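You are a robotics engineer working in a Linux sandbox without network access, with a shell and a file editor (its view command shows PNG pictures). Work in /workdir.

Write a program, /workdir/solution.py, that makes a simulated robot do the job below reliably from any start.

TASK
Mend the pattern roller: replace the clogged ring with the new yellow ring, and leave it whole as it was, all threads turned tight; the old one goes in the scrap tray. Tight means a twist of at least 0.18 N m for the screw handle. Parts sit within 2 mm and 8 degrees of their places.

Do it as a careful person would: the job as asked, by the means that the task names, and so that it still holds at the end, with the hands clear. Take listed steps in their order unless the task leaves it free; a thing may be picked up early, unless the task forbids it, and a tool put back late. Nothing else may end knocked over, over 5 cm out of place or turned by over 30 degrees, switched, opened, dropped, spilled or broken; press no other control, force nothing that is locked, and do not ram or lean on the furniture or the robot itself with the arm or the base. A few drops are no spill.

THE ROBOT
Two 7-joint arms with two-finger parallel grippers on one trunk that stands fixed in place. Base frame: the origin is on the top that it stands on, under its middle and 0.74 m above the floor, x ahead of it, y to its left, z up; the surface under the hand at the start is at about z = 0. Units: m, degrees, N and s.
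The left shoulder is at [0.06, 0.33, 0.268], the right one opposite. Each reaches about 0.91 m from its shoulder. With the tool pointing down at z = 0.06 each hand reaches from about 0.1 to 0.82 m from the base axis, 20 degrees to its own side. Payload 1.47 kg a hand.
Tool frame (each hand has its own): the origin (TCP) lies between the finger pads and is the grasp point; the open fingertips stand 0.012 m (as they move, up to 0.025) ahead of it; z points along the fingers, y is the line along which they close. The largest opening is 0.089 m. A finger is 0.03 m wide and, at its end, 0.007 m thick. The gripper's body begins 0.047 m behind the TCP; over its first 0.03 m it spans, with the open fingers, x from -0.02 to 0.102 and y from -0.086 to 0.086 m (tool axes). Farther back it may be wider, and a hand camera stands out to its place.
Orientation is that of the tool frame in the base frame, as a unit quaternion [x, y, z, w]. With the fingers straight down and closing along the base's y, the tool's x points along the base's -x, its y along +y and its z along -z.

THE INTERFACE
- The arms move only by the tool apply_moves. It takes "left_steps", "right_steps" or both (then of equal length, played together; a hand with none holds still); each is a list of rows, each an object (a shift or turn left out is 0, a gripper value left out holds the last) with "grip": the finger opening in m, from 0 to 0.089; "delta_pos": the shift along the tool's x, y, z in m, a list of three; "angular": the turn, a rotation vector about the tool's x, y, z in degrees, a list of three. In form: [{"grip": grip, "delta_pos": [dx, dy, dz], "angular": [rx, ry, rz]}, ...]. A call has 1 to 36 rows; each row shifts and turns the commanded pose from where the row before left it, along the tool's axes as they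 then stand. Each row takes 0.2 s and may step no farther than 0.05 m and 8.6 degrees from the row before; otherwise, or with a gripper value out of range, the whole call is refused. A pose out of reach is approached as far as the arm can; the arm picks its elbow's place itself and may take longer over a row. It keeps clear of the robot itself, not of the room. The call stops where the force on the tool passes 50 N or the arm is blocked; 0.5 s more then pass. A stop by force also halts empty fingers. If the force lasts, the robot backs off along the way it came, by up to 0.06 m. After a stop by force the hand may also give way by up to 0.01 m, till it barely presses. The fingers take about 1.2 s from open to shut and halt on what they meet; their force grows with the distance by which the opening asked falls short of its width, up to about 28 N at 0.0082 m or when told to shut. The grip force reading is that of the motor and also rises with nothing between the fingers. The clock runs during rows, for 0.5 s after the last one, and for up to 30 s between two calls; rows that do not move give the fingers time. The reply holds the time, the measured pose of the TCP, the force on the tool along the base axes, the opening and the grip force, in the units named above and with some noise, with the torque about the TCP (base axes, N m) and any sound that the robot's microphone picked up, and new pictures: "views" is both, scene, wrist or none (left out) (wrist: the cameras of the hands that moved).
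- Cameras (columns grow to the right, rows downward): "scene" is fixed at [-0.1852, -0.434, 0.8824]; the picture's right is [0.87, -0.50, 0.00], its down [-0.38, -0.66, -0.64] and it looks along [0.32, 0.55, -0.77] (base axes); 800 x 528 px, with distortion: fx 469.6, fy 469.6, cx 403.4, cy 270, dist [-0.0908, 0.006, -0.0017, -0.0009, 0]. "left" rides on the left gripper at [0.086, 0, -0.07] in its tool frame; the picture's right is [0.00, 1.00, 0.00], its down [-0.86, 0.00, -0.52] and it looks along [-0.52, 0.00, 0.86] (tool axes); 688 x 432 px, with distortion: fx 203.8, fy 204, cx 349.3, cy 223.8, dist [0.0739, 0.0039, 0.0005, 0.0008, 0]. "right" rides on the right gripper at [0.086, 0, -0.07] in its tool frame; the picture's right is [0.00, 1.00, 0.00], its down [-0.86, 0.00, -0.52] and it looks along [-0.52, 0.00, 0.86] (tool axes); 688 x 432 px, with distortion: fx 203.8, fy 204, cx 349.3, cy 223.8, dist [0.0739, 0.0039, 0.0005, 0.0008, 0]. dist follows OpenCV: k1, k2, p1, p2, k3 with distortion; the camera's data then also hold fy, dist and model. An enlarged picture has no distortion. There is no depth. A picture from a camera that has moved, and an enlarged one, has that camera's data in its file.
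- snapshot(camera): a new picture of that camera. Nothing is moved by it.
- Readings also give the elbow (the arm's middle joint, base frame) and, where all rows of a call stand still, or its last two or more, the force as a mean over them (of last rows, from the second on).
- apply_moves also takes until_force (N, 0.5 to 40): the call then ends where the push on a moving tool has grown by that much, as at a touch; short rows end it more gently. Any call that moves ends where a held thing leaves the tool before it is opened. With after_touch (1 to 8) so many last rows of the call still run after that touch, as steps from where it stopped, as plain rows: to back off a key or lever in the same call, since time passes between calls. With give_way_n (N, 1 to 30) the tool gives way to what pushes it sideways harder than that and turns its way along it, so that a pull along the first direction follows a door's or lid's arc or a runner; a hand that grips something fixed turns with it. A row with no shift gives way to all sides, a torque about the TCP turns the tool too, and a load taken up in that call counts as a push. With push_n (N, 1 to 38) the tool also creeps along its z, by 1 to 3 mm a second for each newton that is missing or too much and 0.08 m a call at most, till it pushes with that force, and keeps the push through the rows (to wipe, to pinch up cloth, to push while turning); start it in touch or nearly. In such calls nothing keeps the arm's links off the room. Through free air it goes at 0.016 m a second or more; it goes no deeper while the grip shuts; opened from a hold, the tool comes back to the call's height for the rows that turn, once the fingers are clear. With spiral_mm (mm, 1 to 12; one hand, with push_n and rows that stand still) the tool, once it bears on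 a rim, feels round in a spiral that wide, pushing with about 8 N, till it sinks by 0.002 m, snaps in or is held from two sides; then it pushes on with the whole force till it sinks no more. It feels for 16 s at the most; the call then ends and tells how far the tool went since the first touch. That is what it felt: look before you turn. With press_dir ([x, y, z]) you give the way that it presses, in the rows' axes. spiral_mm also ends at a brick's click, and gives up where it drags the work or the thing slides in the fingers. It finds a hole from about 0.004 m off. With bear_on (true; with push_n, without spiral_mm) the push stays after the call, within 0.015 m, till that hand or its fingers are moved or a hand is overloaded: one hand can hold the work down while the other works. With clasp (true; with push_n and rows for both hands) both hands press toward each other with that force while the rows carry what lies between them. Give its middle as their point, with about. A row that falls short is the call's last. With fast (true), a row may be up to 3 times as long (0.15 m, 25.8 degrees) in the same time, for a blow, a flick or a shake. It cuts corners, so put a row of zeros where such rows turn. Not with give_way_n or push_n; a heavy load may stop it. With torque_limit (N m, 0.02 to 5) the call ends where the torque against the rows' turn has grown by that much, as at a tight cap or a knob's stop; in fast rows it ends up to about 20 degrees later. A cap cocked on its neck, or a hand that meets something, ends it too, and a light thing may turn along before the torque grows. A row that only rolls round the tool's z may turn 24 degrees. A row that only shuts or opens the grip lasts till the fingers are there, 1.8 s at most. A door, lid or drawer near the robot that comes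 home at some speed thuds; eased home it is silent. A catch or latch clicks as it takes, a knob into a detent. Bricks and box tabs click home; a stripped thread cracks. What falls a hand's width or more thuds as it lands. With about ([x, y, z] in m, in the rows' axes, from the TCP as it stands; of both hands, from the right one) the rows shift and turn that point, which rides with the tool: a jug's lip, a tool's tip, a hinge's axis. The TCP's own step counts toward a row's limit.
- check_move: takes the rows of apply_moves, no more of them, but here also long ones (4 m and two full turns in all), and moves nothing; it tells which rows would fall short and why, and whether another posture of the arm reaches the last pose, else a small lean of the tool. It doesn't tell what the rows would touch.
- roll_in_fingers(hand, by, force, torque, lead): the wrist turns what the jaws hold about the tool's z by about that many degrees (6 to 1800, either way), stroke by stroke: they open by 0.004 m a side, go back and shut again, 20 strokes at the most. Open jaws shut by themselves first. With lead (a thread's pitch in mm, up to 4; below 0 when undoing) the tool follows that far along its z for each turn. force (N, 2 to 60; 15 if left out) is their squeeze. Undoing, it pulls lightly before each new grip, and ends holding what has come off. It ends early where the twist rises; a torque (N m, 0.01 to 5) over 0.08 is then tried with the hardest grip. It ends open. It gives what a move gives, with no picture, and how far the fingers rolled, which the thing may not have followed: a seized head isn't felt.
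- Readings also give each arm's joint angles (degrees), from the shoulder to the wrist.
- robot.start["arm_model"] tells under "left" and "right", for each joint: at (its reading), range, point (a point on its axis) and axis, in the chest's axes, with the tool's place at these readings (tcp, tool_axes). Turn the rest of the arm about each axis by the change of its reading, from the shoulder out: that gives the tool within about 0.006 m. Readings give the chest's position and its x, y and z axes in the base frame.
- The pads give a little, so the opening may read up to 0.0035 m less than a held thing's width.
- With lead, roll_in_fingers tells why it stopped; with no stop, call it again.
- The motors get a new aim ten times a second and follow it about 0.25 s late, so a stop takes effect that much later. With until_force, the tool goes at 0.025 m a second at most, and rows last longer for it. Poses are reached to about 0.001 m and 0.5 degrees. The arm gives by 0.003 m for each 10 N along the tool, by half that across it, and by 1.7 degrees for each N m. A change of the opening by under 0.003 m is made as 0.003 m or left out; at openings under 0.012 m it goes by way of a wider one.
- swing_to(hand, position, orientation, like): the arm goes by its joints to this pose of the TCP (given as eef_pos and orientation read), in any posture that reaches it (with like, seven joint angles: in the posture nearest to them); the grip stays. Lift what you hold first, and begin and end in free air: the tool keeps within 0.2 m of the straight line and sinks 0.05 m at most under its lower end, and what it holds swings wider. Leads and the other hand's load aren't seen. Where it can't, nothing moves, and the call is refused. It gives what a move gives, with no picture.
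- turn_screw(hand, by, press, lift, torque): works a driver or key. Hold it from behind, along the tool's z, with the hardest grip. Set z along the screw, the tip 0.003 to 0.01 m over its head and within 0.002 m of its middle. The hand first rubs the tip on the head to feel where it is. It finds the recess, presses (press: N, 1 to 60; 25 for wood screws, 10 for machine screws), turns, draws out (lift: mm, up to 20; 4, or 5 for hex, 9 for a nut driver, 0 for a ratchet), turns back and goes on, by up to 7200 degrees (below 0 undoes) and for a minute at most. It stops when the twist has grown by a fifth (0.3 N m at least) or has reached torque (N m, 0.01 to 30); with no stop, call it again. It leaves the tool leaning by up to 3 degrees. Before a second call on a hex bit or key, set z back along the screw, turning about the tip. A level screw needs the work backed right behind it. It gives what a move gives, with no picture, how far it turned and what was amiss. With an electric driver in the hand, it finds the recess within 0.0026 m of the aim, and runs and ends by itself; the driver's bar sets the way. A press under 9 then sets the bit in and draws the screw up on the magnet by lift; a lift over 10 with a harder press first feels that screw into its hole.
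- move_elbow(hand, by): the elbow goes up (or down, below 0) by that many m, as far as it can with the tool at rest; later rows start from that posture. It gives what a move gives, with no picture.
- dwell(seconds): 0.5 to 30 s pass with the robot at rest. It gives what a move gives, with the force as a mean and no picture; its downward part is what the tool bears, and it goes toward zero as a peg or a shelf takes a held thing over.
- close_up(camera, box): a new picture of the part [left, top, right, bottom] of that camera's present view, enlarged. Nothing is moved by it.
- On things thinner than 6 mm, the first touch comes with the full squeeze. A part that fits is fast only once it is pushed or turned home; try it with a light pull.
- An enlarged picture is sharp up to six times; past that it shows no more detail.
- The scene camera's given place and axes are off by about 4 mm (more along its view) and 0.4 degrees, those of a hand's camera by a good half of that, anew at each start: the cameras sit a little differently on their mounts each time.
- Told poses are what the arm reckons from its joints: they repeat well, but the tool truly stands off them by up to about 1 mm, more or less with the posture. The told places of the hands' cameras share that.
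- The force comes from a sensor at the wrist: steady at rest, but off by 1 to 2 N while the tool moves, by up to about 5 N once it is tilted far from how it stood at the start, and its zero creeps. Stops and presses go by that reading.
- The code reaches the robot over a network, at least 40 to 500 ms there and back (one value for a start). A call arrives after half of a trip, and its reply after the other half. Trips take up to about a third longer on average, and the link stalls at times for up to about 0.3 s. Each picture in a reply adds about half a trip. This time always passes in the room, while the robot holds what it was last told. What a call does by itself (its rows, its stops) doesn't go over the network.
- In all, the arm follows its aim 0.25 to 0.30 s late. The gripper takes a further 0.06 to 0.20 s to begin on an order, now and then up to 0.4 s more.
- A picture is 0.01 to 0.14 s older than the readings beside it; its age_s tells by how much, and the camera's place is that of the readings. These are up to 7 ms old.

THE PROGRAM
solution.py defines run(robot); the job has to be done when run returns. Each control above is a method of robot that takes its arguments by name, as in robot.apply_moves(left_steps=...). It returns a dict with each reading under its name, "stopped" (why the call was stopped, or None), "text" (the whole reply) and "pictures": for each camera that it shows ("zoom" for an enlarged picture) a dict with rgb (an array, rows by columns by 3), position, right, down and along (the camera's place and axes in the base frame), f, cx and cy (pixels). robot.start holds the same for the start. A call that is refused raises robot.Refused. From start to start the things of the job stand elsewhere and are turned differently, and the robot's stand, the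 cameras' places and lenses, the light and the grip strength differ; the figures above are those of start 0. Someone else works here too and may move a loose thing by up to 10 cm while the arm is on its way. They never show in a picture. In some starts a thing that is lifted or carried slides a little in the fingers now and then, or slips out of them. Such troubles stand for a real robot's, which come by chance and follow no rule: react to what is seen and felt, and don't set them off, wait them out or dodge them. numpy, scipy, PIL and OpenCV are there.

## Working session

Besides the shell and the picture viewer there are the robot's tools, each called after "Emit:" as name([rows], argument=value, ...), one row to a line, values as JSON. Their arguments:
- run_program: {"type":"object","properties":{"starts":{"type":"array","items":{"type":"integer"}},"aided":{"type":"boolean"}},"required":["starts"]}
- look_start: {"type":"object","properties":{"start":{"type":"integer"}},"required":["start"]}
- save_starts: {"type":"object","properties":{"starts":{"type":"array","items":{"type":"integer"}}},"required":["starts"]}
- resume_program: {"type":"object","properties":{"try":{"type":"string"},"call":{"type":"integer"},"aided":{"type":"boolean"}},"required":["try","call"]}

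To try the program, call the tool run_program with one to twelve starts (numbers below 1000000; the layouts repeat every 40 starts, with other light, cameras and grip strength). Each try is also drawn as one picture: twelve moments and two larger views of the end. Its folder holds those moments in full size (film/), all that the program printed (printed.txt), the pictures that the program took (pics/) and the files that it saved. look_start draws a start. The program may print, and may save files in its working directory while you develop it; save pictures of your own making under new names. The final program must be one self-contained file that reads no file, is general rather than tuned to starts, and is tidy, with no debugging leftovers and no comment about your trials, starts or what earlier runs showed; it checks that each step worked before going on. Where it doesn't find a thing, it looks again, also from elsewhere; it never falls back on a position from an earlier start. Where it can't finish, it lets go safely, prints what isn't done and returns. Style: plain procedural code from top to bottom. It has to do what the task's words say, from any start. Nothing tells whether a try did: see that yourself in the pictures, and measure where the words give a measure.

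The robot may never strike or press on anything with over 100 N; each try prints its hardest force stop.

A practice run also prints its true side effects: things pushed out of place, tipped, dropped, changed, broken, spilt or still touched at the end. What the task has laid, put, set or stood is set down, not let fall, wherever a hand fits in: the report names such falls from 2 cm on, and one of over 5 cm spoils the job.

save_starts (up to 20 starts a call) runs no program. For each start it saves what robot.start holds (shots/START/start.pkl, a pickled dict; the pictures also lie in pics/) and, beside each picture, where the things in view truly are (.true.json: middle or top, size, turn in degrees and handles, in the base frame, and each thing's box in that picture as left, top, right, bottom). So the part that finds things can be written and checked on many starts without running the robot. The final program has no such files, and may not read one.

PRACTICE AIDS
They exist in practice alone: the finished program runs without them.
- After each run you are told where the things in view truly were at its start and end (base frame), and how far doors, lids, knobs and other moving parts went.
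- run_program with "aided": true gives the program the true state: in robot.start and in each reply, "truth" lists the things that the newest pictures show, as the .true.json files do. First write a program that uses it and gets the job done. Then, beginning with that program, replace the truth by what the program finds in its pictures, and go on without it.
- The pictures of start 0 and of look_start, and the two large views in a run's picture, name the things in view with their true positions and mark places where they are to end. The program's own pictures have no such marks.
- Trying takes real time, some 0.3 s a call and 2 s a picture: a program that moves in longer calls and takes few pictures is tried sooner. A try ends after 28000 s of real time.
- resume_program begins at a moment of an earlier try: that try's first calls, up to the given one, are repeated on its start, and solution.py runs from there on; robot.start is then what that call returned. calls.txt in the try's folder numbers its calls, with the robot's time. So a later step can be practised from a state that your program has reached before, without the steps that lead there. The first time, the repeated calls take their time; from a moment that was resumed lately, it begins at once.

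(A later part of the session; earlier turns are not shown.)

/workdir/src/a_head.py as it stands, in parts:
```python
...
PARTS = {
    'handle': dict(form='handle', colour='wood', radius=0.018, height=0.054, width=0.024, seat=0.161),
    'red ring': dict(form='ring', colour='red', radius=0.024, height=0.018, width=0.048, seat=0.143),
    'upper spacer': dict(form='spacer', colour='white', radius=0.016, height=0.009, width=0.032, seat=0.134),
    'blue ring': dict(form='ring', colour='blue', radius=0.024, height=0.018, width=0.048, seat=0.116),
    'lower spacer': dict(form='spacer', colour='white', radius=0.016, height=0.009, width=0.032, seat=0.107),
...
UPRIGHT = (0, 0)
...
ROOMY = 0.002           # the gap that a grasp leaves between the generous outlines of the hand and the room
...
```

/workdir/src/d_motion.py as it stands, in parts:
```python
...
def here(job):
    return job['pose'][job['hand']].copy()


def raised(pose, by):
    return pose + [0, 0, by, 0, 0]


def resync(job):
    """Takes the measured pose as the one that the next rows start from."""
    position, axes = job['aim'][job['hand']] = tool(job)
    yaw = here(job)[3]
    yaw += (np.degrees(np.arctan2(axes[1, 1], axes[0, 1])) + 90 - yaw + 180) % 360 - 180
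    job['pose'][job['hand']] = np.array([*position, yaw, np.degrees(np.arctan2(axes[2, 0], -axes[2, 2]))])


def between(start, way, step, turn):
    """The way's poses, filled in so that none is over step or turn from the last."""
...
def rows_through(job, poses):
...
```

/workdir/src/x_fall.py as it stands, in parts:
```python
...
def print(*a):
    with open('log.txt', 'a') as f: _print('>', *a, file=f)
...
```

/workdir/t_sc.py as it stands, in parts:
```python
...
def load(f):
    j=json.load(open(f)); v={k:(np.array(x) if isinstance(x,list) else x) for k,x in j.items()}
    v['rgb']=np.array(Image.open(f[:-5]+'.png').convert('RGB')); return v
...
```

```bash
cd /workdir; cat src/e_job.py
```

```text
# ---------------------------------------------------------------- looking

def corrected(job, picture):
    """A hand camera's picture, with the camera at its measured place."""
    view = dict(picture, table=job['tint'].get(job['hand']))
    view['position'] = picture['position'] + tool(job)[1] @ job['mount'][job['hand']]
    return view


def glance(job):
    move(job, [here(job)], rest=1)
    return corrected(job, job['robot'].snapshot(camera=job['hand'])['pictures'][job['hand']])


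def close_look(job, point, half):
    """An enlarged picture of what lies within half of a point."""
    move(job, [here(job)], rest=1)
    position, axes = tool(job)
    lens, (start_position, start_axes) = job['robot'].start['pictures'][job['hand']], job['first'][job['hand']]
    then = start_position + start_axes @ axes.T @ (point - position)
    (u, v), (rows, columns) = project(lens, then), lens['rgb'].shape[:2]
    high = np.clip(half * lens['f'] / ((then - lens['position']) @ lens['along']), rows / 12, rows / 2)
    wide = high * columns / rows
    u, v = np.clip(u, wide, columns - wide), np.clip(v, high, rows - high)
    box = [int(round(edge)) for edge in (u - wide, v - high, u + wide, v + high)]
    view = corrected(job, job['robot'].close_up(camera=job['hand'], box=box)['pictures']['zoom'])
    keep(job, view, point)  #DBG
    return view


def overviews(job):
    """Pictures of the table from above: first from a row of places, then also from a second row."""
    views = []
    for x, tilt, sides in ((0.165, 0, (-0.12, -0.04, 0.04, 0.12)), (0.235, 20, (0.21, 0.08, -0.05, -0.18))):
        for y in sides:
            way = route(job, np.array([x, y * job['side'], 0.33, 180 * job['side'], tilt]))
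            if way is not None:
                follow(job, way)
                views.append(glance(job))
        if len(views) > 1:
            job['tint'][job['hand']] = table_tint(views)
            for view in views:
                view['table'] = job['tint'][job['hand']]
            yield views


def find_parts(job, views, names):
    """Enters where these parts are: where they were, else anywhere, else fallen over. One not seen is left out."""
    before = {name: job['loose'].pop(name, None) for name in names}
    allowed = (room_gap(job, GRID + 0.012 * UP, ['tray']) > 0) & (abs(GRID[..., 1]) < 0.4)
    from_tray = box_gap(GRID, (*job['tray'], 0.06, 0.05, 0.02))
    for stayed, fallen in ((True, False), (False, False), (False, True)):
        for name in names:
            if name in job['loose'] or (stayed and before[name] is None) or (fallen and name != 'handle'):
                continue
            near = np.linalg.norm((GRID - before[name])[..., :2], axis=-1) < 0.015 if stayed else True
            where = allowed & near & (from_tray > 0.012 if name == 'red ring' else True)
            score, ground = peak(agreed([likeness(view, name, fallen) for view in views]) * where)
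            if score > 0.5:
                job['loose'][name] = ground + 0.004 * UP * (box_gap(ground, (*job['tray'], 0.06, 0.05, 0.02)) < 0)
                allowed &= np.linalg.norm(GRID - ground, axis=-1) > 0.028
            if not stayed or score > 0.5: dbg(job, 'find', name, fallen, round(score, 2), ground[:2], name=name)  #DBG


def survey(job):
    """Finds the roller, the tray, the yellow ring, the leaflets and the bare table."""
    for views in overviews(job):
        job['axis'], job['tray'] = find_roller(views), find_tray(views)
        if job['axis'] is None or job['tray'] is None:
            continue
        job['leaflets'] = find_leaflets(views, job['axis'])
        bare = agreed([plan(view, paint(view, 'table'), 0.0) for view in views]) > 0.6
        job['bare'] = ndimage.distance_transform_edt(~ndimage.binary_opening(~bare, iterations=2)) * CELL
        find_parts(job, views, ['yellow ring'])
        if job['loose']:
            return
    raise Trouble('the roller, the yellow ring and the tray were not all found')


def off_spindle(job):
    """The parts that should lie about."""
    return [name for name in PARTS if name not in job['stack'] and (job['held'] is None or name != job['held'][0])]


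def look_over(job):
    """Finds the tray and the loose parts anew. Gives the pictures."""
    views = []
    for views in overviews(job):
        tray = find_tray(views)
        job['tray'] = tray or job['tray']
        find_parts(job, views, off_spindle(job))
        if tray and len(job['loose']) == len(off_spindle(job)):
            break
    return views


def calibrate(job):
    """Looks at the handle from several sides, which gives its axis and yaw and the camera's true place."""
    foot, yaw, reach, swing_by = job['axis'] + PARTS['handle']['seat'] * UP, 0.0, 0.016, 45
    equations, values, yaws = [], [], []
    for view_yaw, ahead, aside in ((165, 0, 0), (130, -0.07, 0.045), (85, 0.025, 0), (40, -0.07, -0.045), (-10, 0, 0)):
        view_yaw *= job['side']
        place = foot + ahead * bearing(view_yaw) + aside * bearing(view_yaw + 90 * job['side'])
        way = route(job, np.array([*place[:2], 0.255, view_yaw, 0]))
        if way is None:
            dbg(job, 'cal unreachable', view_yaw)  #DBG
            continue
        follow(job, way)
        view = close_look(job, foot + 0.025 * UP, 0.05)
        _, seen, axes = fit(view, 'roller', foot, turned(UP, yaw), np.eye(3)[:2] * reach, UP, swing_by)
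        score, seen, axes = fit(view, 'roller', seen, axes, np.eye(3) * [0.006, 0.006, 0.009], UP, 6)
        log(job, 'cal', round(score, 2), seen * 1000)  #DBG
        if score < CLEAR:
            continue
        foot, yaw = np.array([*seen[:2], foot[2]]), np.degrees(np.arctan2(axes[1, 0], axes[0, 0]))
        reach, swing_by = 0.012, 6
        ray = seen + 0.02 * UP - view['position']
        across = np.eye(3) - 0.85 * np.outer(ray, ray) / (ray @ ray)
        equations.append(across @ np.column_stack([np.eye(3)[:, :2], -tool(job)[1]]))
        values.append(across @ (seen - foot[2] * UP))
        yaws.append(yaw)
    if len(yaws) < 3:
        raise Trouble('the handle could not be made out')
    solution = np.linalg.lstsq(np.vstack(equations), np.hstack(values), rcond=None)[0]
    dbg(job, 'calibrated', solution * 1000, 'res', abs(np.vstack(equations) @ solution - np.hstack(values)).max() * 1000, np.ptp(yaws))  #DBG
    job['axis'] = np.array([*solution[:2], 0])
    job['mount'][job['hand']] = job['mount'][job['hand']] + solution[2:]
    job['yaw']['handle'] = float(np.median(yaws))


def frame_of(name, ground, yaw, posture):
    """The foot and axes of a part that rests on this point."""
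    part, (roll, lean) = PARTS[name], posture
    foot = ground + np.sin(np.radians(lean)) * (part['radius'] * UP - part['height'] / 2 * bearing(yaw))
    return foot, turned(bearing(yaw + 90), lean) @ turned(UP, yaw + roll)


def measure(job, name, ground, reach, postures=(UPRIGHT,)):
    """The place, yaw and posture of a part that should rest within reach of ground, or None."""
    part = PARTS[name]
    view = close_look(job, ground + part['height'] * 0.6 * UP, part['height'] / 2 + 0.022 + reach)
    fits = []
    for roll, lean in postures:
        swing_by = 180 if lean else 45 * (name == 'handle')
        foot, axes = frame_of(name, ground, 0, (roll, lean))
        score, foot, axes = fit(view, part['form'], foot, axes, np.eye(3)[:2] * reach, UP, swing_by)
        x, y, _ = axes[:, 2] if lean else axes[:, 0]
        yaw = np.degrees(np.arctan2(y, x))
        fits.append((score, foot - frame_of(name, np.zeros(3), yaw, (roll, lean))[0], yaw, (roll, lean)))
    best = max(fits, key=lambda one: one[0])
    log(job, 'measure', name, np.array([one[0] for one in fits]), best[1] * 1000, round(best[2]), name=name)  #DBG
    return best[1:] if best[0] >= CLEAR else None


def examine_handle(job):
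    """Looks from above whether the loose handle stands or has fallen over, and how; gives False if it is not made out."""
    name = 'handle'
    ground = job['loose'][name]
    for aside in (0, -0.07, 0.07):
        way = route(job, np.array([0.165, np.clip(ground[1], -0.1, 0.1) + aside, 0.3, 180 * job['side'], 0]))
        if way is not None:
            follow(job, way)
            found = measure(job, name, ground, 0.02, [UPRIGHT] + FALLEN)
            if found is not None:
                job['loose'][name], job['yaw'][name], job['posture'][name] = found
                if found[2] != UPRIGHT: dbg(job, 'FALLEN', name, found[0], found[1], found[2], name=name)  #DBG
                return True
    return False


def on_spindle(job, name):
    """Whether the part is seen at its place on the spindle, from just above it."""
    slack = THREAD_LENGTH / 2 * (name == 'handle')
    found = measure(job, name, seat_of(job, name) - slack * UP, 0.003 + slack)
    if found is not None and name == 'handle':
        job['yaw'][name] = found[1]
    elif found is not None:
        job['axis'][:2] += (found[0] - job['axis'])[:2] / 4
    return found is not None


def look_at_spindle(job, name):
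    """Whether the part is seen at its place on the spindle from any of three sides."""
    hover = np.array([*job['axis'][:2], hover_for(name), 0, 0])
    for yaw in (150, 90, 30):
        go_to_spindle(job, lambda yaw: hover + [0, 0, 0, yaw, 0], yaws_near(job, yaw * job['side']), hover[2])
        if on_spindle(job, name):
            return True
    return False


def measure_load(job):
    """Enters where the held part now sits in the fingers; gives how far it leans, in degrees."""
    move(job, [here(job)], rest=2)
    name, offset = job['held']
    part, (position, axes) = PARTS[name], tool(job)
    foot, upright = position + axes @ offset, turned(UP, here(job)[3])
    share = float(reading(job, 'width')) / part['width']
    squeezed = upright * [1, min(1, share), 1]
    rolls = range(0, 90, 15) if name == 'handle' and share > 1.02 else [0]
    view = close_look(job, foot + part['height'] * 0.7 * UP, 0.042)
    shifts = [0.012 * upright[:, 0], 0.0015 * upright[:, 1], 0.012 * UP]
    fits = [fit(view, part['form'], foot, squeezed @ turned(UP, roll), shifts, upright[:, 1], 18) for roll in rolls]
    score, seen, part_axes = max(fits, key=lambda one: one[0])
    lean = np.degrees(np.arcsin(part_axes[:, 2] @ upright[:, 0]))
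    log(job, 'load', name, round(score, 2), (seen - foot) @ upright * 1000, round(lean, 1), 'ac 0 al 0', 'nominal', foot * 1000, 'yaw', here(job)[3], name=name)  #DBG
    if score < CLEAR:
        return 90.0
    # The picture is sure across the line of sight and unsure along it; a part slides down far sooner than sideways.
    sight = (foot + part['height'] * UP - view['position']) @ upright
    sureness = (np.eye(3) - 0.96 * np.outer(sight, sight) / (sight @ sight)) / 0.0005 ** 2
    slide = np.linalg.solve(sureness + np.diag(np.array([0.0007, 0.0001, 0.005]) ** -2), sureness @ ((seen - foot) @ upright))
    if np.linalg.norm(slide) > 0.003: dbg(job, 'SLID', name, round(score, 2), slide * 1000, round(lean, 1), 'nominal', foot * 1000, name=name)  #DBG
    job['held'] = name, offset + axes.T @ upright @ slide
    return abs(lean)


# ---------------------------------------------------------------- handling the parts

def seat_of(job, name):
    """Where a part's foot comes to rest on the spindle; the handle's before it is screwed down."""
    return job['axis'] + (PARTS[name]['seat'] + THREAD_LENGTH * (name == 'handle')) * UP


def opening_for(name):
    return PARTS[name]['width'] + 0.016


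def lean_for(posture, turn, tilt):
    """The further tilt that sets upright a part gripped at this tilt and turned so against the hand; None if none does."""
    lean = posture[1] * round(np.cos(np.radians(turn)))
    return lean if posture == UPRIGHT or (lean < 0 and tilt + lean > -100) else None


def close_on(job, name, foot, turn=0):
    """Shuts the fingers on the part at foot, which is turned so against the hand."""
    width = set_jaws(job, 0.0)
    tilt = min(TILTS, key=lambda tilt: abs(tilt - here(job)[4]))
    if not -0.0065 < width - PARTS[name]['width'] < (0.036 if turn or job['posture'][name] != UPRIGHT else 0.0025):
        set_jaws(job, max(opening_for(name), min(width + 0.008, 0.088)))
        raise Trouble('the fingers did not close on the ' + name)
    position, axes = tool(job)
    job['held'], job['tilt'], job['turn'] = (name, axes.T @ (foot - position)), tilt, turn
    job['lean'] = lean_for(job['posture'][name], turn, tilt)


def release_opening(job):
    return max(opening_for(job['held'][0]), float(reading(job, 'width')) + 0.014)


def let_go(job, rise):
    """Opens the fingers and lifts them off the part."""
    set_jaws(job, release_opening(job))
    job['held'] = None
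    move(job, [raised(here(job), rise)], step=0.02)


def touch_down(job, low, force):
    """Goes down to this pose or to a touch; gives how far above the pose the hand then is."""
    if move(job, [low], step=0.005, rest=1, until_force=force):
        check_hold(job)
    return here(job)[2] - low[2]


def load_pose(job, foot, yaw):
    """The pose that brings the held part's foot to this place, with the part upright."""
    tilt = job['tilt'] + job['lean']
    return np.array([*(foot - attitude(yaw, tilt) @ job['held'][1]), yaw, tilt])


def resting_pose(job, ground, yaw):
    """The pose that brings the held part to rest on this point, the way it stood or lay before."""
    name, offset = job['held']
    foot, _ = frame_of(name, ground, yaw + job['turn'], job['posture'][name])
    return np.array([*(foot - attitude(yaw, job['tilt']) @ offset), yaw, job['tilt']])


def yaws_near(job, yaw, every=15):
    """The yaws within the wrist's range, nearest first."""
    yaws = [y for y in yaw + np.arange(-360, 361, every) if -60 <= y * job['side'] <= 225]
    return sorted(yaws, key=lambda y: abs(y - yaw))


def spindle_yaws(job, tilt):
    """The yaws for work at the spindle; those that keep the wrist on the arm's own side come first."""
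    return yaws_near(job, (150 if tilt == 0 else 110 if tilt > 0 else -45) * job['side'])


def hover_for(name):
    """A height of the TCP at which the fingers clear the spindle with this part on it."""
    return 0.255 if name == 'handle' else 0.222


def go_to_spindle(job, pose_at, yaws, hover):
    """Goes to hover over the spindle, at the first yaw at which the hand can go down to pose_at(yaw)."""
    for yaw in yaws:
        low = pose_at(yaw)
        top = raised(low, hover - low[2])
        if clearance(job, between(top, [low], 0.02, 1), 0.064, ['roller']) > 0.008:
            way = route(job, top, [low])
            if way is not None:
                follow(job, way)
                return
    raise Trouble('the hand cannot get to the spindle')


def pull_off(job, name):
    """Draws the top ring or spacer off the spindle."""
    tilt = DEEP_TILT if PARTS[name]['seat'] < 0.1 else 0
    set_jaws(job, opening_for(name))
    go_to_spindle(job, lambda yaw: grasp_pose(name, seat_of(job, name), yaw, tilt), spindle_yaws(job, tilt), hover_for(name))
< truncated lines 313-455 >
...orce': 6})))
        elif name == 'handle': log(job, '  tight', grasp['pose'][3:], round(gap, 3))  #DBG
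    for _, grasp in sorted(ranked, key=lambda entry: entry[0]):
        way = route(job, raised(grasp['pose'], 0.06), way_back(job, grasp['pose']))
        if way is not None:
            return dict(grasp, way=way)
        if name == 'handle': log(job, '  no way', grasp['pose'][3:])  #DBG
    return None


def pick_up(job, name):
    """Takes a loose part from the table; gives False if this hand cannot get at it."""
    set_jaws(job, opening_for(name))
    for _ in range(3):
        grasp = plan_grasp(job, name)
        if grasp is None:
            return False
        if grasp['pose'][4] != (DEEP_TILT if name == 'yellow ring' else 0) or grasp['lean'] != 0 or grasp['turn']: dbg(job, 'odd grasp', name, grasp['pose'], grasp['lean'])  #DBG
        follow(job, grasp['way'], **grasp['care'])
        (yaw, tilt), twist = grasp['pose'][3:], 0.0
        found = measure(job, name, job['loose'][name], 0.012, [job['posture'][name]])
        if found is None and job['posture'][name] == UPRIGHT:
            raise Trouble('the ' + name + ' is no longer where it was')
        if found is not None:
            twist = (found[1] - yaw - grasp['turn'] + 45) % 90 - 45 if name == 'handle' else 0.0
            job['loose'][name], job['yaw'][name] = found[0], yaw + grasp['turn'] + twist
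        if abs(twist) < 8:
            break
    grasp = loose_grasp(job, name, yaw + twist, tilt)
    if grasp['opening'] > opening_for(name):
        set_jaws(job, grasp['opening'])
    settle(job, raised(grasp['pose'], 0.045))
    if touch_down(job, grasp['pose'], 5) > 0.002:
        raise Trouble('the fingers did not get round the ' + name)
    close_on(job, name, grasp['foot'], grasp['turn'])
    del job['loose'][name]
    move(job, [raised(grasp['pose'], 0.04)], step=0.015, rest=3)
    check_hold(job)
    return True


def hand_over(job, name):
    """The other hand moves a part that the working hand cannot get at to a free spot."""
    use_hand(job, 'left' if job['worker'] == 'right' else 'right')
    if not pick_up(job, name):
        raise Trouble('neither hand can get at the ' + name)
    set_aside(job)
    use_hand(job, job['worker'])
    if job['posture'][name] != UPRIGHT:
        examine_handle(job)


def lowest_over_spindle(job, yaw, shift=0):
    """The pose that puts the held part a little below its seat, or as low as the palm may come over the tip."""
    seated = load_pose(job, seat_of(job, job['held'][0]) + shift, yaw)
    fingers = attitude(*seated[3:])[:, 2]
    room = (job['axis'] + SPINDLE_TOP * UP - seated[:3]) @ fingers + PALM - 0.004
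    return raised(seated, max(-0.004, room / min(fingers[2], -0.1)))


def feel_onto_spindle(job):
    """Lowers the held part over the spindle; where it meets the tip, it is lifted and tried a little aside."""
    name = job['held'][0]
    if job['lean'] is None:
        raise Trouble('the ' + name + ' has to be laid where it can be taken better')
    hover = load_pose(job, (SPINDLE_TOP + 0.018) * UP, 0)[2]
    go_to_spindle(job, lambda yaw: lowest_over_spindle(job, yaw), spindle_yaws(job, job['tilt'] + job['lean']), hover)
    if measure_load(job) > 7:
        raise Trouble('the ' + name + ' sits askew in the fingers')
    yaw = here(job)[3]
    hops = [(0, 0)] + [(0.0018, d) for d in (0, 180, 60, 240, 120, 300)]
    hops += [(0.0036, d) for d in (0, 180, 90, 270, 45, 225, 135, 315)]
    for distance, direction in hops:
        low = lowest_over_spindle(job, yaw, distance * bearing(yaw + direction))
        settle(job, raised(low, hover - low[2]))
        above = touch_down(job, low, 4)
        log(job, 'threaded', name, round(above * 1000, 1), rest_load(job)[0], name=name)  #DBG
        if above < (0.007 if name == 'handle' else 0.018):
            return
        dbg(job, 'MISSED', name, round(above * 1000, 1), name=name)  #DBG
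        move(job, [raised(here(job), hover - here(job)[2])], step=0.008, until_force=12)
        check_hold(job)
        if name == 'handle':
            measure_load(job)
    raise Trouble('the ' + name + ' does not go onto the spindle')


def thread_on(job):
    """Puts the held part on the spindle and sees that it is there; if it will not go, it is put down for a new grasp."""
    name = job['held'][0]
    try:
        feel_onto_spindle(job)
    except Trouble:
        if job['held'] is not None:
            set_aside(job)
        raise
    job['stack'].add(name)
    job['posture'][name] = UPRIGHT
    let_go(job, hover_for(name) - here(job)[2])
    if job['lean']:
        use_hand(job, job['hand'])
    if (job['lean'] or not on_spindle(job, name)) and not look_at_spindle(job, name):
        job['stack'].remove(name)
        raise Trouble('the ' + name + ' is not seen on the spindle')


# ---------------------------------------------------------------- the screw handle

def roll(job, by, rise=0.0, turn=22.0, **options):
    """Turns the upright hand about the spindle, counter-clockwise from above."""
    start = here(job) * [1, 1, 1, 1, 0]
    return move(job, [start, start + [0, 0, rise, by, 0]], turn=turn, **options)


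def new_grip(job, by):
    """Lets go of the handle, turns the hand by a multiple of a quarter turn, and grips again."""
    set_jaws(job, opening_for('handle'))
    roll(job, by, rest=1)
    if abs(set_jaws(job, 0.0) - PARTS['handle']['width']) > 0.003:
        raise Trouble('the fingers did not close on the flats of the handle')


def grip_handle(job, foot, sense):
    """Grips the handle on the spindle where the wrist has the widest sweep in this sense; gives that sweep."""
    set_jaws(job, opening_for('handle'))
    for span in (180, 90):
        middle = job['yaw']['handle'] + span / 2
        for yaw in yaws_near(job, middle + 90 * round((90 * job['side'] - middle) / 90), 90):
            low, end = (grasp_pose('handle', foot, yaw + sign * span / 2, 0) for sign in (-sense, sense))
            if clearance(job, between(low, [end], 1, 10), 0.04, ['roller']) < 0.008:
                continue
            way = route(job, raised(low, 0.06), [low, end, raised(end, 0.04)])
            if way is None:
                continue
            follow(job, way)
            settle(job, raised(low, 0.05))
            if touch_down(job, low, 6) > 0.002:
                raise Trouble('the fingers did not get round the handle')
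            new_grip(job, 0)
            return span
    raise Trouble('the hand cannot turn the handle')


def unscrew(job):
    """Turns the handle till it is free, and lifts it off."""
    span = grip_handle(job, job['axis'] + PARTS['handle']['seat'] * UP, 1)
    free_height = here(job)[2] + THREAD_LENGTH
    roll(job, 10, turn=2)
    roll(job, span - 10, PITCH * span / 360)
    for _ in range(round(7 * 360 / span)):
        new_grip(job, -span)
        roll(job, span, min(PITCH * span / 360, free_height - here(job)[2]))
    set_jaws(job, opening_for('handle'))
    empty = rest_load(job)[0][2]
    resync(job)
    close_on(job, 'handle', seat_of(job, 'handle'))
    move(job, [raised(here(job), 0.009)], step=0.003, until_force=8)
    weight = empty - rest_load(job)[0][2]
    dbg(job, 'handle weighs', weight, span, name='handle')  #DBG
    if weight > 1.4:
        touch_down(job, raised(here(job), -0.009), 6)
        let_go(job, 0.06)
        raise Trouble('the handle is still on its thread')
    job['stack'].remove('handle')
    move(job, [raised(here(job), 0.015)], step=0.005, until_force=8)
    check_hold(job)


def screw_tight(job):
    """Turns the handle down its thread, slowly near the end, and then by small steps till it is tight."""
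    span = grip_handle(job, seat_of(job, 'handle'), -1)
    seated_height, last_yaw = here(job)[2] - THREAD_LENGTH, here(job)[3] - span
    free_twist, twists, small_steps = rest_load(job)[1][2], [0.0] * 3, 0
    for _ in range(150):
        if here(job)[3] < last_yaw + 3:
            new_grip(job, span)
        yaw = here(job)[3]
        if small_steps:
            roll(job, -3)
            twists = twists[1:] + [rest_load(job)[1][2] - free_twist]
            small_steps = small_steps - 1 if np.median(twists) < 0.08 else 8
            log(job, '  tighten', job['screwed'], twists[-1], float(reading(job, 'width')), name='handle')  #DBG
        else:
            drop = min(PITCH * (yaw - last_yaw) / 360, here(job)[2] - seated_height)
            far_to_go = job['screwed'] + span < 5.6 * 360
            small_steps = 8 * bool(roll(job, last_yaw - yaw, -drop, 22 if far_to_go else 3, torque_limit=0.1))
        job['screwed'] += yaw - here(job)[3]
        if np.median(twists) > TIGHT or job['screwed'] > 10 * 360:
            break
    set_jaws(job, opening_for('handle'))
    move(job, [raised(here(job), 0.07)], step=0.02)
    print('The handle took', round(job['screwed'] / 360, 1), 'turns and a twist of', round(float(np.median(twists)), 2), 'N m.')
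    if np.median(twists) <= TIGHT:
        raise Trouble('the handle does not get tight')
    if job['screwed'] < 4.5 * 360:
        raise Trouble('the handle binds before it is home')


# ---------------------------------------------------------------- the job

def place_of(job, name):
    if job['held'] is not None and job['held'][0] == name:
        return 'hand'
    if name in job['stack']:
        return 'spindle'
    if name not in job['loose']:
        return None
    return 'tray' if job['loose'][name][2] else 'table'


def recover(job, name, afresh):
    """After a step went wrong: gets the hand clear, if asked in a fresh posture, and finds out where everything is."""
    resync(job)
    if job['held'] is None:
        set_jaws(job, max(opening_for(name), min(float(reading(job, 'width')), 0.088)))
    move(job, [raised(here(job), 0.05)], step=0.01, until_force=12)
    if job['held'] is None and job['hand'] != job['worker']:
        use_hand(job, job['worker'])
    elif afresh:
        use_hand(job, job['hand'])
    look_over(job)
    covered = any(PARTS[other]['seat'] >= PARTS[name]['seat'] for other in job['stack'] if other != name)
    if place_of(job, name) == 'hand' or (name in job['loose'] and (name != 'handle' or examine_handle(job))) or covered:
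        return
    job['stack'].add(name)
    if look_at_spindle(job, name):
        job['loose'].pop(name, None)
        job['posture'][name] = UPRIGHT
    else:
        job['stack'].remove(name)


def take(job, name):
    """Gets a part into the working hand, from the spindle or from where it lies."""
    if name == 'handle' and name in job['stack']:
        unscrew(job)
    elif name in job['stack']:
        pull_off(job, name)
    elif name not in job['loose']:
        raise Trouble('the ' + name + ' is not to be seen')
    elif not pick_up(job, name):
        hand_over(job, name)
        if not pick_up(job, name):
            raise Trouble('the ' + name + ' is out of reach')


def bring(job, name, goal):
    """Takes a part to the table, the tray or the spindle; the handle is screwed tight there."""
    for attempt in range(9):
        job['least_gap'] = ROOMY if attempt < 2 else NARROW
        try:
            if attempt:
                recover(job, name, attempt % 3 == 0)
            if place_of(job, name) not in (goal, 'hand'):
                take(job, name)
            if place_of(job, name) == 'hand':
                {'table': set_aside, 'tray': scrap, 'spindle': thread_on}[goal](job)
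            if (name, goal) == ('handle', 'spindle'):
                screw_tight(job)
            return
        except (Trouble, job['robot'].Refused) as trouble:
            print('Looking again:', trouble)
            dbg(job, '   at', job['read']['clock'], here(job), job['read']['stopped'], name=name)  #DBG
    raise Trouble('the ' + name + ' could not be brought to the ' + goal)


def check_result(job):
    """Looks from above whether the rings show in their order and the clogged one lies in the tray."""
    views = look_over(job)
    if place_of(job, 'clogged ring') != 'tray':
        bring(job, 'clogged ring', 'tray')
        views = look_over(job)
    at_axis = np.linalg.norm(GRID - job['axis'], axis=-1) < 0.004
    for name in ('yellow ring', 'blue ring', 'red ring'):
        part = PARTS[name]
        shown = max(facing_side(view, part['colour'], part['seat'] + 0.007, 0.023)[at_axis].max() for view in views)
        log(job, 'shows', name, shown)  #DBG
        if shown < 0.5:
            raise Trouble('the ' + name + ' does not show at its place in the roller')


def give_up(job):
    """Puts down what the hand holds, opens it and takes it up and away from the work."""
    resync(job)
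    if job['held'] is not None:
        try:
            set_aside(job)
        except (Trouble, job['robot'].Refused):
            move(job, [raised(here(job), 0.02 - here(job)[2])], step=0.005, until_force=3)
    set_jaws(job, min(float(reading(job, 'width')) + 0.016, 0.088))
    move(job, [raised(here(job), max(0.0, 0.33 - here(job)[2]))], until_force=15)


def prepare(job):
    """Finds everything, chooses the working hand and measures the roller; if that fails, the other hand looks."""
    for looker in ('right', 'left', 'right'):
        try:
            use_hand(job, looker)
            survey(job)
            job['worker'] = 'right' if job['axis'][1] > 0 else 'left'
            if job['worker'] != looker:
                use_hand(job, job['worker'])
                look_over(job)
            calibrate(job)
            job['yellow_grasp'] = plan_grasp(job, 'yellow ring') if 'yellow ring' in job['loose'] else None
            return
        except (Trouble, job['robot'].Refused) as trouble:
            print('Looking again:', trouble)
    raise Trouble('the work could not be made out')


def run(robot):
    job = dict(robot=robot, read=dict(robot.start), aim={}, pose={}, first={}, mount={}, tint={}, parked=set(),
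               held=None, axis=None, tray=None, leaflets=[], loose={}, yaw={}, screwed=0.0, least_gap=ROOMY,
               posture=dict.fromkeys(PARTS, UPRIGHT), stack=set(PARTS) - {'yellow ring'})
    for job['hand'], job['side'] in SIDES.items():
        job['pose'][job['hand']] = np.array([0, 0, 0, 180.0 * job['side'], 0])
        job['mount'][job['hand']] = np.zeros(3)
        job['first'][job['hand']] = tool(job)
        resync(job)
    above = ['handle', 'red ring', 'upper spacer', 'blue ring', 'lower spacer']
    steps = [(name, 'table') for name in above] + [('clogged ring', 'tray')]
    steps += [(name, 'spindle') for name in ['yellow ring'] + above[::-1]]
    try:
        prepare(job)
        while steps:
            bring(job, *steps[0])
            steps.pop(0)
        check_result(job)
        print('The roller is mended: the yellow ring is in, the handle is tight, the clogged ring is in the tray.')
    except (Trouble, robot.Refused) as trouble:
        print('Stopped:', trouble)
        for name, goal in steps:
            print('Not done:', name, 'to the', goal)
        give_up(job)
```

```bash
cd /workdir; head -30 runs/038_start56/printed.txt; grep -v check_move runs/038_start56/calls.txt | tail -75 | cut -c1-200; ls runs/038_start56 runs/038_start56/pics | tail -50
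```

```text
Looking again: the yellow ring is no longer where it was
Looking again: the yellow ring is no longer where it was
Looking again: row 1 steps farther than a row can; nothing moved
Looking again: row 1 steps farther than a row can; nothing moved
Looking again: row 1 steps farther than a row can; nothing moved
Looking again: row 1 steps farther than a row can; nothing moved
Looking again: row 1 steps farther than a row can; nothing moved
Looking again: row 1 steps farther than a row can; nothing moved
Looking again: row 1 steps farther than a row can; nothing moved
Stopped: the yellow ring could not be brought to the spindle
Not done: yellow ring to the spindle
Not done: lower spacer to the spindle
Not done: blue ring to the spindle
Not done: upper spacer to the spindle
Not done: red ring to the spindle
Not done: handle to the spindle
Traceback (most recent call last):
  File "solution.py", line 1378, in run
    bring(job, *steps[0])
    ~~~~~^^^^^^^^^^^^^^^^
  File "solution.py", line 1316, in bring
    raise Trouble('the ' + name + ' could not be brought to the ' + goal)
<run_path>.Trouble: the yellow ring could not be brought to the spindle

During handling of the above exception, another exception occurred:

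Traceback (most recent call last):
189 361.9 s apply_moves
190 363.0 s apply_moves
191 363.3 s close_up
192 364.8 s apply_moves
193 366.1 s apply_moves
194 367.5 s apply_moves
195 368.8 s apply_moves
196 373.4 s apply_moves
197 375.3 s apply_moves
198 379.6 s apply_moves
200 387.6 s apply_moves
201 389.0 s apply_moves
202 390.1 s apply_moves
203 390.4 s close_up
204 391.9 s apply_moves
205 394.4 s apply_moves
206 395.9 s apply_moves
207 397.3 s apply_moves
208 399.0 s apply_moves
210 406.2 s apply_moves
211 407.4 s apply_moves
212 407.6 s close_up
213 409.1 s apply_moves
214 410.5 s apply_moves
215 415.6 s apply_moves
216 417.6 s apply_moves
217 422.6 s apply_moves
219 427.7 s apply_moves
220 428.9 s apply_moves
221 429.1 s snapshot
222 430.6 s apply_moves
223 431.7 s apply_moves
224 432.0 s close_up
225 433.8 s apply_moves
226 436.3 s apply_moves
227 438.0 s apply_moves
228 439.4 s apply_moves
229 440.7 s apply_moves
231 446.9 s apply_moves
232 448.1 s apply_moves
233 448.3 s close_up
234 449.9 s apply_moves
235 453.0 s apply_moves
252 458.2 s apply_moves
385 492.3 s apply_moves
386 493.8 s swing_to
387 495.1 s swing_to
388 496.5 s swing_to
389 497.6 s swing_to
390 498.8 s swing_to
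391 499.9 s swing_to
392 501.2 s swing_to
393 502.4 s swing_to
394 503.7 s swing_to
395 505.1 s swing_to
396 507.7 s swing_to
397 512.6 s apply_moves
398 514.4 s apply_moves
400 524.2 s apply_moves
401 526.7 s apply_moves
402 527.9 s apply_moves
403 528.1 s close_up
404 529.6 s apply_moves
405 532.4 s apply_moves
406 540.3 s apply_moves
407 543.9 s apply_moves
408 548.5 s swing_to
409 550.0 s swing_to
410 552.3 s apply_moves
411 553.9 s apply_moves
412 555.5 s apply_moves
413 557.1 s apply_moves
414 558.6 s apply_moves
415 560.2 s apply_moves
416 562.2 s apply_moves
000_right.json
000_right.png
000_scene.json
000_scene.png
014_right.json
014_right.png
019_right.json
019_right.png
024_right.json
024_right.png
028_right.json
028_right.png
033_zoom.json
033_zoom.png
038_zoom.json
038_zoom.png
043_zoom.json
043_zoom.png
049_zoom.json
049_zoom.png
054_zoom.json
054_zoom.png
152_zoom.json
152_zoom.png
162_zoom.json
162_zoom.png
175_zoom.json
175_zoom.png
185_zoom.json
185_zoom.png
198_zoom.json
198_zoom.png
208_zoom.json
208_zoom.png
219_zoom.json
219_zoom.png
229_zoom.json
229_zoom.png
242_zoom.json
242_zoom.png
252_zoom.json
252_zoom.png
262_right.json
262_right.png
265_zoom.json
265_zoom.png
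275_zoom.json
275_zoom.png
449_zoom.json
449_zoom.png
```

```bash
cd /workdir; sed -n 305,462p src/e_job.py
```

```text
    raise Trouble('the hand cannot get to the spindle')


def pull_off(job, name):
    """Draws the top ring or spacer off the spindle."""
    tilt = DEEP_TILT if PARTS[name]['seat'] < 0.1 else 0
    set_jaws(job, opening_for(name))
    go_to_spindle(job, lambda yaw: grasp_pose(name, seat_of(job, name), yaw, tilt), spindle_yaws(job, tilt), hover_for(name))
    on_spindle(job, name)
    low = grasp_pose(name, seat_of(job, name), here(job)[3], tilt)
    settle(job, raised(low, hover_for(name) - low[2]))
    if touch_down(job, low, 8) > 0.002:
        raise Trouble('the fingers did not get round the ' + name)
    close_on(job, name, seat_of(job, name))
    job['stack'].remove(name)
    move(job, [raised(low, SPINDLE_TOP + 0.02 - PARTS[name]['seat'])], step=0.008, until_force=12)
    check_hold(job)


def way_back(job, low):
    """Down to a pose at the table and back over the work: a test that the arm is not led into a dead end."""
    middle = job['axis'][:2] if job['hand'] == job['worker'] else (0.2, 0.0)
    return [low, raised(low, 0.26 - low[2]), np.array([*middle, 0.26, 150 * job['side'], 0])]


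def places_for(job):
    """Spots of bare table for the held part, the near and roomy ones first, each with a pose that stands it there."""
    name = job['held'][0]
    spots, bare = GRID[::4, ::4].reshape(-1, 3), job['bare'][::4, ::4].ravel()
    reach, from_other_arm = (np.linalg.norm(spots[:, :2] - [0.06, y * SIDES[job['worker']]], axis=1) for y in (-0.33, 0.33))
    room = np.minimum(room_gap(job, spots + 0.005 * UP), bare)
    if 'yellow ring' in job['loose'] and job['yellow_grasp'] is not None:
        balls = hand_balls(opening_for('yellow ring') + 0.01)
        hand = placed(balls, [job['yellow_grasp']['pose']])[0]
        room = np.minimum(room, (post_gap(hand - spots[:, None], np.zeros(3), 0, bulk(job, name)[1]) - balls[:, 3]).min(1))
        room = np.minimum(room, np.linalg.norm(spots - job['loose']['yellow ring'], axis=1) - 0.04)
    room -= bulk(job, name)[0]
    fallen = job['posture'][name] != UPRIGHT
    cost = (abs(np.linalg.norm(spots - job['axis'], axis=1) - (0.22 if fallen else 0.12))
            - 7 * np.minimum(room, 0.07 if fallen else 0.032) + 3 * np.maximum(0.3 - reach, 0)
            + 2 * np.maximum(0.15 - spots[:, 0], 0) + 6 * np.maximum(0.17 - from_other_arm, 0))
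    good = (room > 0.008) & (reach > 0.235) & (reach < 0.57) & (spots[:, 0] > 0.04) & (abs(spots[:, 1]) < 0.38)
    yaws = yaws_near(job, 150 * job['side'], 30)
    if fallen:
        yaws.sort(key=lambda yaw: -bearing(yaw + job['turn']) @ bearing(-60 * SIDES[job['worker']]))
    for index in np.argsort(cost):
        if not good[index]:
            continue
        lows = [resting_pose(job, spots[index], yaw) for yaw in yaws]
        lows = [low for low in lows if clearance(job, [raised(low, z) for z in (0, 0.03, 0.07)], release_opening(job)) > 0.008]
        for low in lows[:2]:
            yield spots[index], low
        good &= np.linalg.norm(spots - spots[index], axis=1) > (0.03 if lows else 0.01)


def set_down(job, ground):
    """Lowers the held part onto what lies at the height of ground, and lets go."""
    name = job['held'][0]
    if job['posture'][name] == UPRIGHT:
        measure_load(job)
    low = resting_pose(job, ground, here(job)[3])
    move(job, [raised(low, 0.03)], step=0.02)
    check_hold(job)
    above = touch_down(job, raised(low, -0.012), 3) - 0.012
    log(job, 'set down', name, round(above * 1000, 1), name=name)  #DBG
    if above > 0.008:
        raise Trouble('something is in the way of the ' + name)
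    job['loose'][name], job['yaw'][name] = ground, here(job)[3] + job['turn']
    let_go(job, 0.06)


def raising_grasps(job, spot, top):
    """How many ways the working hand has to set upright a handle that lies on this spot with its top at this bearing."""
    if bearing(top) @ bearing(-60 * SIDES[job['worker']]) < 0.5:
        return 0
    return sum(clearance(job, [grasp_pose('blue ring', spot, top + 180, tilt)], 0.04) > 0.008 for tilt in (0, DEEP_TILT))


def set_aside(job):
    """Puts the held part on a free spot of the table."""
    places = itertools.islice(places_for(job), 30)
    if job['posture'][job['held'][0]] != UPRIGHT:
        places = sorted(places, key=lambda place: -raising_grasps(job, place[0], place[1][3] + job['turn']))
    for spot, low in places:
        way = route(job, raised(low, 0.07), way_back(job, low))
        if way is not None:
            follow(job, way)
            set_down(job, spot)
            return
    raise Trouble('there is no free spot for the ' + job['held'][0])


def tray_below(job):
    """Whether the tray's floor shows red on either side of the held ring, between the fingers."""
    view, (position, axes) = glance(job), tool(job)
    floor = GRID[box_gap(GRID, (*job['tray'], 0.05, 0.04, 1)) < 0] + 0.012 * UP
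    sights = (floor - view['position']) / np.linalg.norm(floor - view['position'], axis=1, keepdims=True)
    ring = position + axes @ job['held'][1] + 0.012 * UP - view['position']
    seen = (np.linalg.norm(np.cross(sights, ring), axis=1) > 0.029) & (abs((floor - position) @ axes[:, 1]) < 0.025)
    log(job, 'tray red', seen.sum(), sample(paint(view, 'red'), project(view, floor))[seen].mean() if seen.any() else None)  #DBG
    return seen.sum() < 20 or sample(paint(view, 'red'), project(view, floor[seen])).mean() > 0.4


def scrap(job):
    """Sets the held ring down in the tray."""
    x, y, _ = job['tray']
    for shift in (0, 0.012, 0.02):
        spot = np.array([x, y, 0.004]) + shift * bearing(45 * job['side'])
        for yaw in yaws_near(job, 165 * job['side']):
            low = resting_pose(job, spot, yaw)
            if clearance(job, [low, raised(low, 0.06)], 0.064, ['tray']) < 0.008:
                continue
            way = route(job, raised(low, 0.07), [low])
            if way is None:
                continue
            follow(job, way)
            if not tray_below(job):
                raise Trouble('the tray is no longer where it was')
            set_down(job, spot)
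            return
    raise Trouble('the tray is out of reach')


def loose_grasp(job, name, yaw, tilt):
    """A grasp of a loose part: the hand's pose and opening, the part's foot, and its turn and lean against the hand."""
    ground, posture = job['loose'][name], job['posture'][name]
    turn = 45 * round((job['yaw'][name] - yaw) / 45) % (90 if posture == UPRIGHT else 360) if name == 'handle' else 0
    grasp = dict(foot=frame_of(name, ground, yaw + turn, posture)[0], turn=turn, lean=lean_for(posture, turn, tilt))
    if grasp['lean'] is None:
        # Good only for moving the fallen handle: end to end, or across the shaft from the collar's side.
        middle = ground + 0.008 * bearing(yaw) * np.cos(np.radians(turn))
        return dict(grasp, pose=grasp_pose('blue ring', middle, yaw, tilt), opening=0.07 if turn % 180 else 0.048)
    position = grasp_pose(name, np.zeros(3), yaw, tilt + grasp['lean'])[:3]
    position = grasp['foot'] + turned(bearing(yaw + 90), grasp['lean']) @ position
    lowest = ground[2] + 0.0018 + np.abs(attitude(yaw, tilt)[2]) @ [0.015, 0, fingertip(PARTS[name]['width'])]
    return dict(grasp, pose=np.array([*position[:2], max(position[2], lowest), yaw, tilt]), opening=opening_for(name))


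def plan_grasp(job, name):
    """The best grasp of a loose part that this hand can reach, with the way to just above it; or None."""
    ignore, fallen = [name] + ['tray'] * bool(job['loose'][name][2]), job['posture'][name] != UPRIGHT
    yaws = yaws_near(job, job['yaw'].get(name, 135 * job['side']), 90 if fallen else 45 if name == 'handle' else 15)
    ranked = []
    for tilt, yaw in itertools.product(TILTS, yaws):
        grasp = loose_grasp(job, name, yaw, tilt)
        gap = clearance(job, [raised(grasp['pose'], z) for z in (0, 0.025, 0.05, 0.1)], grasp['opening'], ignore)
        if gap > job['least_gap']:
            best_tilt = DEEP_TILT if name == 'yellow ring' or grasp['lean'] else 0
            room = min(gap, 0.005 if name in job['yaw'] else 0.01)
            rank = -min(gap, ROOMY), grasp['lean'] is None, grasp['turn'] % 90, tilt != best_tilt, TILTS.index(tilt), -room
            ranked.append((rank, dict(grasp, care={} if gap > ROOMY else {'until_force': 6})))
        elif name == 'handle': log(job, '  tight', grasp['pose'][3:], round(gap, 3))  #DBG
    for _, grasp in sorted(ranked, key=lambda entry: entry[0]):
        way = route(job, raised(grasp['pose'], 0.06), way_back(job, grasp['pose']))
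        if way is not None:
            return dict(grasp, way=way)
        if name == 'handle': log(job, '  no way', grasp['pose'][3:])  #DBG
    return None
```

```bash
cd /workdir; python3 -c "
from PIL import Image
import json
fs=['252_zoom','262_right','265_zoom','275_zoom','449_zoom']
im=Image.new('RGB',(688*2,432*3))
for i,f in enumerate(fs):
    im.paste(Image.open('runs/038_start56/pics/'+f+'.png').resize((688,432)),((i%2)*688,(i//2)*432))
    j=json.load(open('runs/038_start56/pics/'+f+'.json')); print(f,j.get('position'),j.get('along'))
im.save('/tmp/m56.png')
"; cat src/z_dbg.py | head -60; cat build.sh; ls runs/038_start56 runs/038_start56/film
```

```text
252_zoom [0.1257, 0.1518, 0.3314] [-0.0513, 0.148, -0.9877]
262_right [0.0631, -0.1671, 0.2174] [-0.1359, -0.0785, -0.9876]
265_zoom [0.0631, -0.1671, 0.2174] [-0.1359, -0.0785, -0.9876]
275_zoom [0.1535, 0.0122, 0.1992] [-0.0458, 0.1455, -0.9883]
449_zoom [0.1641, 0.0119, 0.1983] [0.0746, 0.1377, -0.9877]

np.set_printoptions(precision=3, suppress=True, linewidth=200)
TRUTH = {}
def note(reply):
    for t in reply.get('truth') or []:
        if 'centre' in t:
            key = t['name']
            if key == 'spacer':
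                TRUTH.setdefault('spacers', {})[round(reply.get('clock', 0) or 0, 3), tuple(t['centre'])] = t
            TRUTH[key] = t
    if reply.get('truth'):
        TRUTH['now'] = reply['truth']
def text_of(job, args, name):
    out = ' '.join(str(round(a, 3)) if isinstance(a, (float, np.floating)) else str(a) for a in args)
    if name and 'now' in TRUTH:
        key = 'spacer' if 'spacer' in name else 'screw handle' if name == 'handle' else name
        out += ' | ' + ' '.join(f"{t['centre']} y{t['yaw']} t{t['tilt']}" for t in TRUTH['now'] if t['name'] == key and not (key == 'spacer' and abs(t['centre'][2] - 0.084) < 0.002))
    return out
def log(job, *args, name=None):
    with open('log.txt', 'a') as f:
        f.write(f"{job['read']['clock']:.0f}s #{job['robot'].count} " + text_of(job, args, name) + '\n')
def dbg(job, *args, name=None):
    log(job, *args, name=name)
    if args[0] not in QUIET:
        print(text_of(job, args, name))
QUIET = ('in', '  tighten', 'find', 'calibrated', 'handle weighs')
def keep(job, view, point):
    import pickle
    with open('views.pkl', 'ab') as f:
        pickle.dump(dict(view={k: v for k, v in view.items() if k != 'rgb'}, png=cv2.imencode('.png', view['rgb'])[1], point=point, tool=tool(job), held=job['held'],
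                         truth=TRUTH.get('now'), stack=set(job['stack']), clock=job['read']['clock'], pose=here(job), width=float(reading(job, 'width'))), f)
class Spy:
    def __init__(self, robot):
        self.robot, self.start, self.Refused, self.count = robot, robot.start, robot.Refused, 0
    def __getattr__(self, control):
        def go(**kw):
            reply = getattr(self.robot, control)(**kw)
            self.count += 1
            note(reply)
            return reply
        return go
real_run = run
def run(robot):
    real_run(Spy(robot))
#!/bin/sh
cd /workdir
if [ "$1" = final ]; then cat src/a_head.py src/b_fit.py src/c_find.py src/d_motion.py src/e_job.py | grep -v '#DBG' > solution.py
else cat src/a_head.py src/b_fit.py src/c_find.py src/d_motion.py src/e_job.py src/z_dbg.py > solution.py; fi
python -m py_compile solution.py && wc -l solution.py
runs/038_start56:
calls.txt
film
film.png
pics
printed.txt
solution.py

runs/038_start56/film:
00_0s.png
01_27s.png
02_57s.png
03_79s.png
04_105s.png
05_134s.png
06_182s.png
07_228s.png
08_284s.png
09_352s.png
10_461s.png
11_563s.png
```

View /tmp/m56.png

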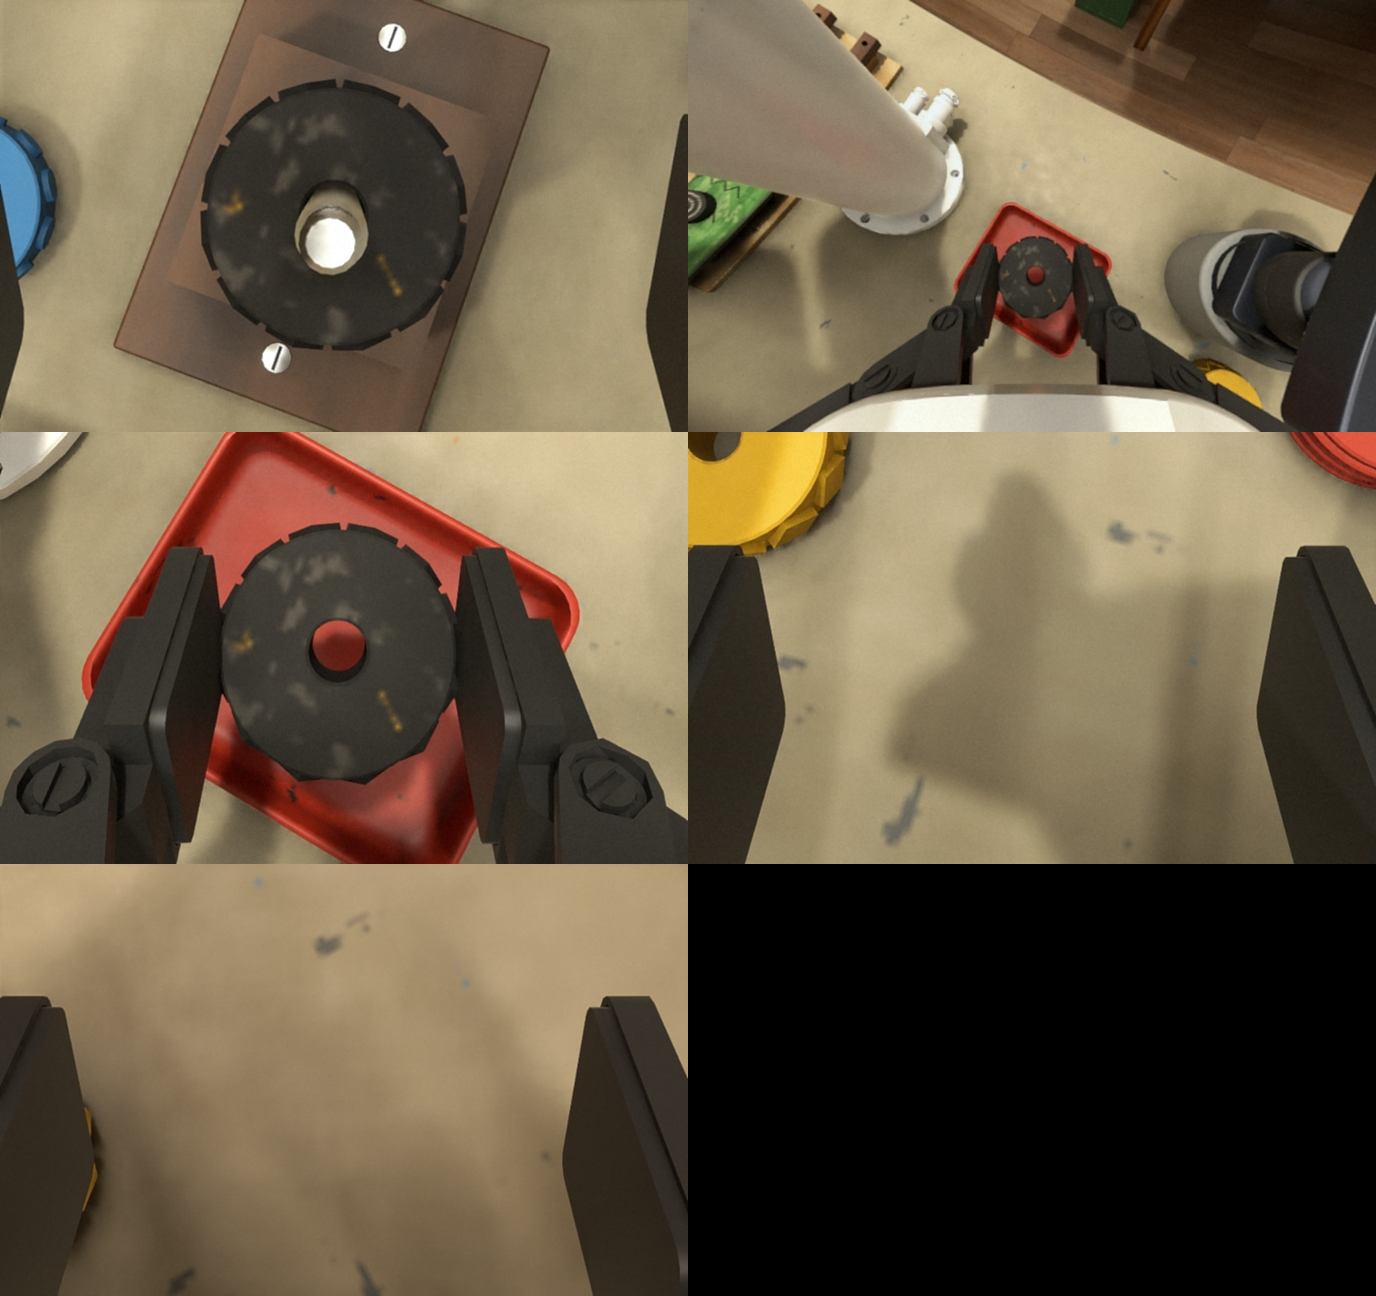

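```bash
cd /workdir; cp solution.py final_b.py; cp -r src src_v38; cat > /tmp/t56.py <<'EOF'

def run(robot):
    np.set_printoptions(precision=3, suppress=True, linewidth=200)
    print({k: v for k, v in robot.start.items() if k not in ('pictures', 'text', 'arm_model')})
    job = dict(robot=robot, read=dict(robot.start), aim={}, pose={}, first={}, mount={}, tint={}, parked=set(),
               held=None, axis=np.array([0.13,0.14,0]), tray=None, leaflets=[], loose={}, yaw={}, screwed=0.0, least_gap=ROOMY,
               posture=dict.fromkeys(PARTS, UPRIGHT), stack=set())
    job['hand'], job['side'] = 'right', 1
    job['pose']['right'] = np.array([0,0,0,0.,0])
    resync(job)
    print(here(job))
    s = here(job)
    for name, way in (('up1', [raised(s, 0.01)]), ('up', [raised(s, 0.33 - s[2])]), ('over', [raised(s, 0.33 - s[2]), np.array([0.165,-0.12,0.33,180,0])]),
         ('over2', [raised(s, 0.33 - s[2]), np.array([0.165,0.12,0.33,180,0])]),
         ('untilt', [s*[1,1,1,1,0]]), ('yaw', [s+[0,0,0,60,0]]), ('fwd', [s+[0.1,0,0,0,0]])):
        rows = rows_through(job, between(here(job), way, 0.12, 30))
        print(name, len(rows), robot.check_move(right_steps=rows)['text'])
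EOF
cat src/a_head.py src/b_fit.py src/c_find.py src/d_motion.py src/e_job.py | grep -v '#DBG' > solution.py; cat /tmp/t56.py >> solution.py
```

```text
(no output)
```

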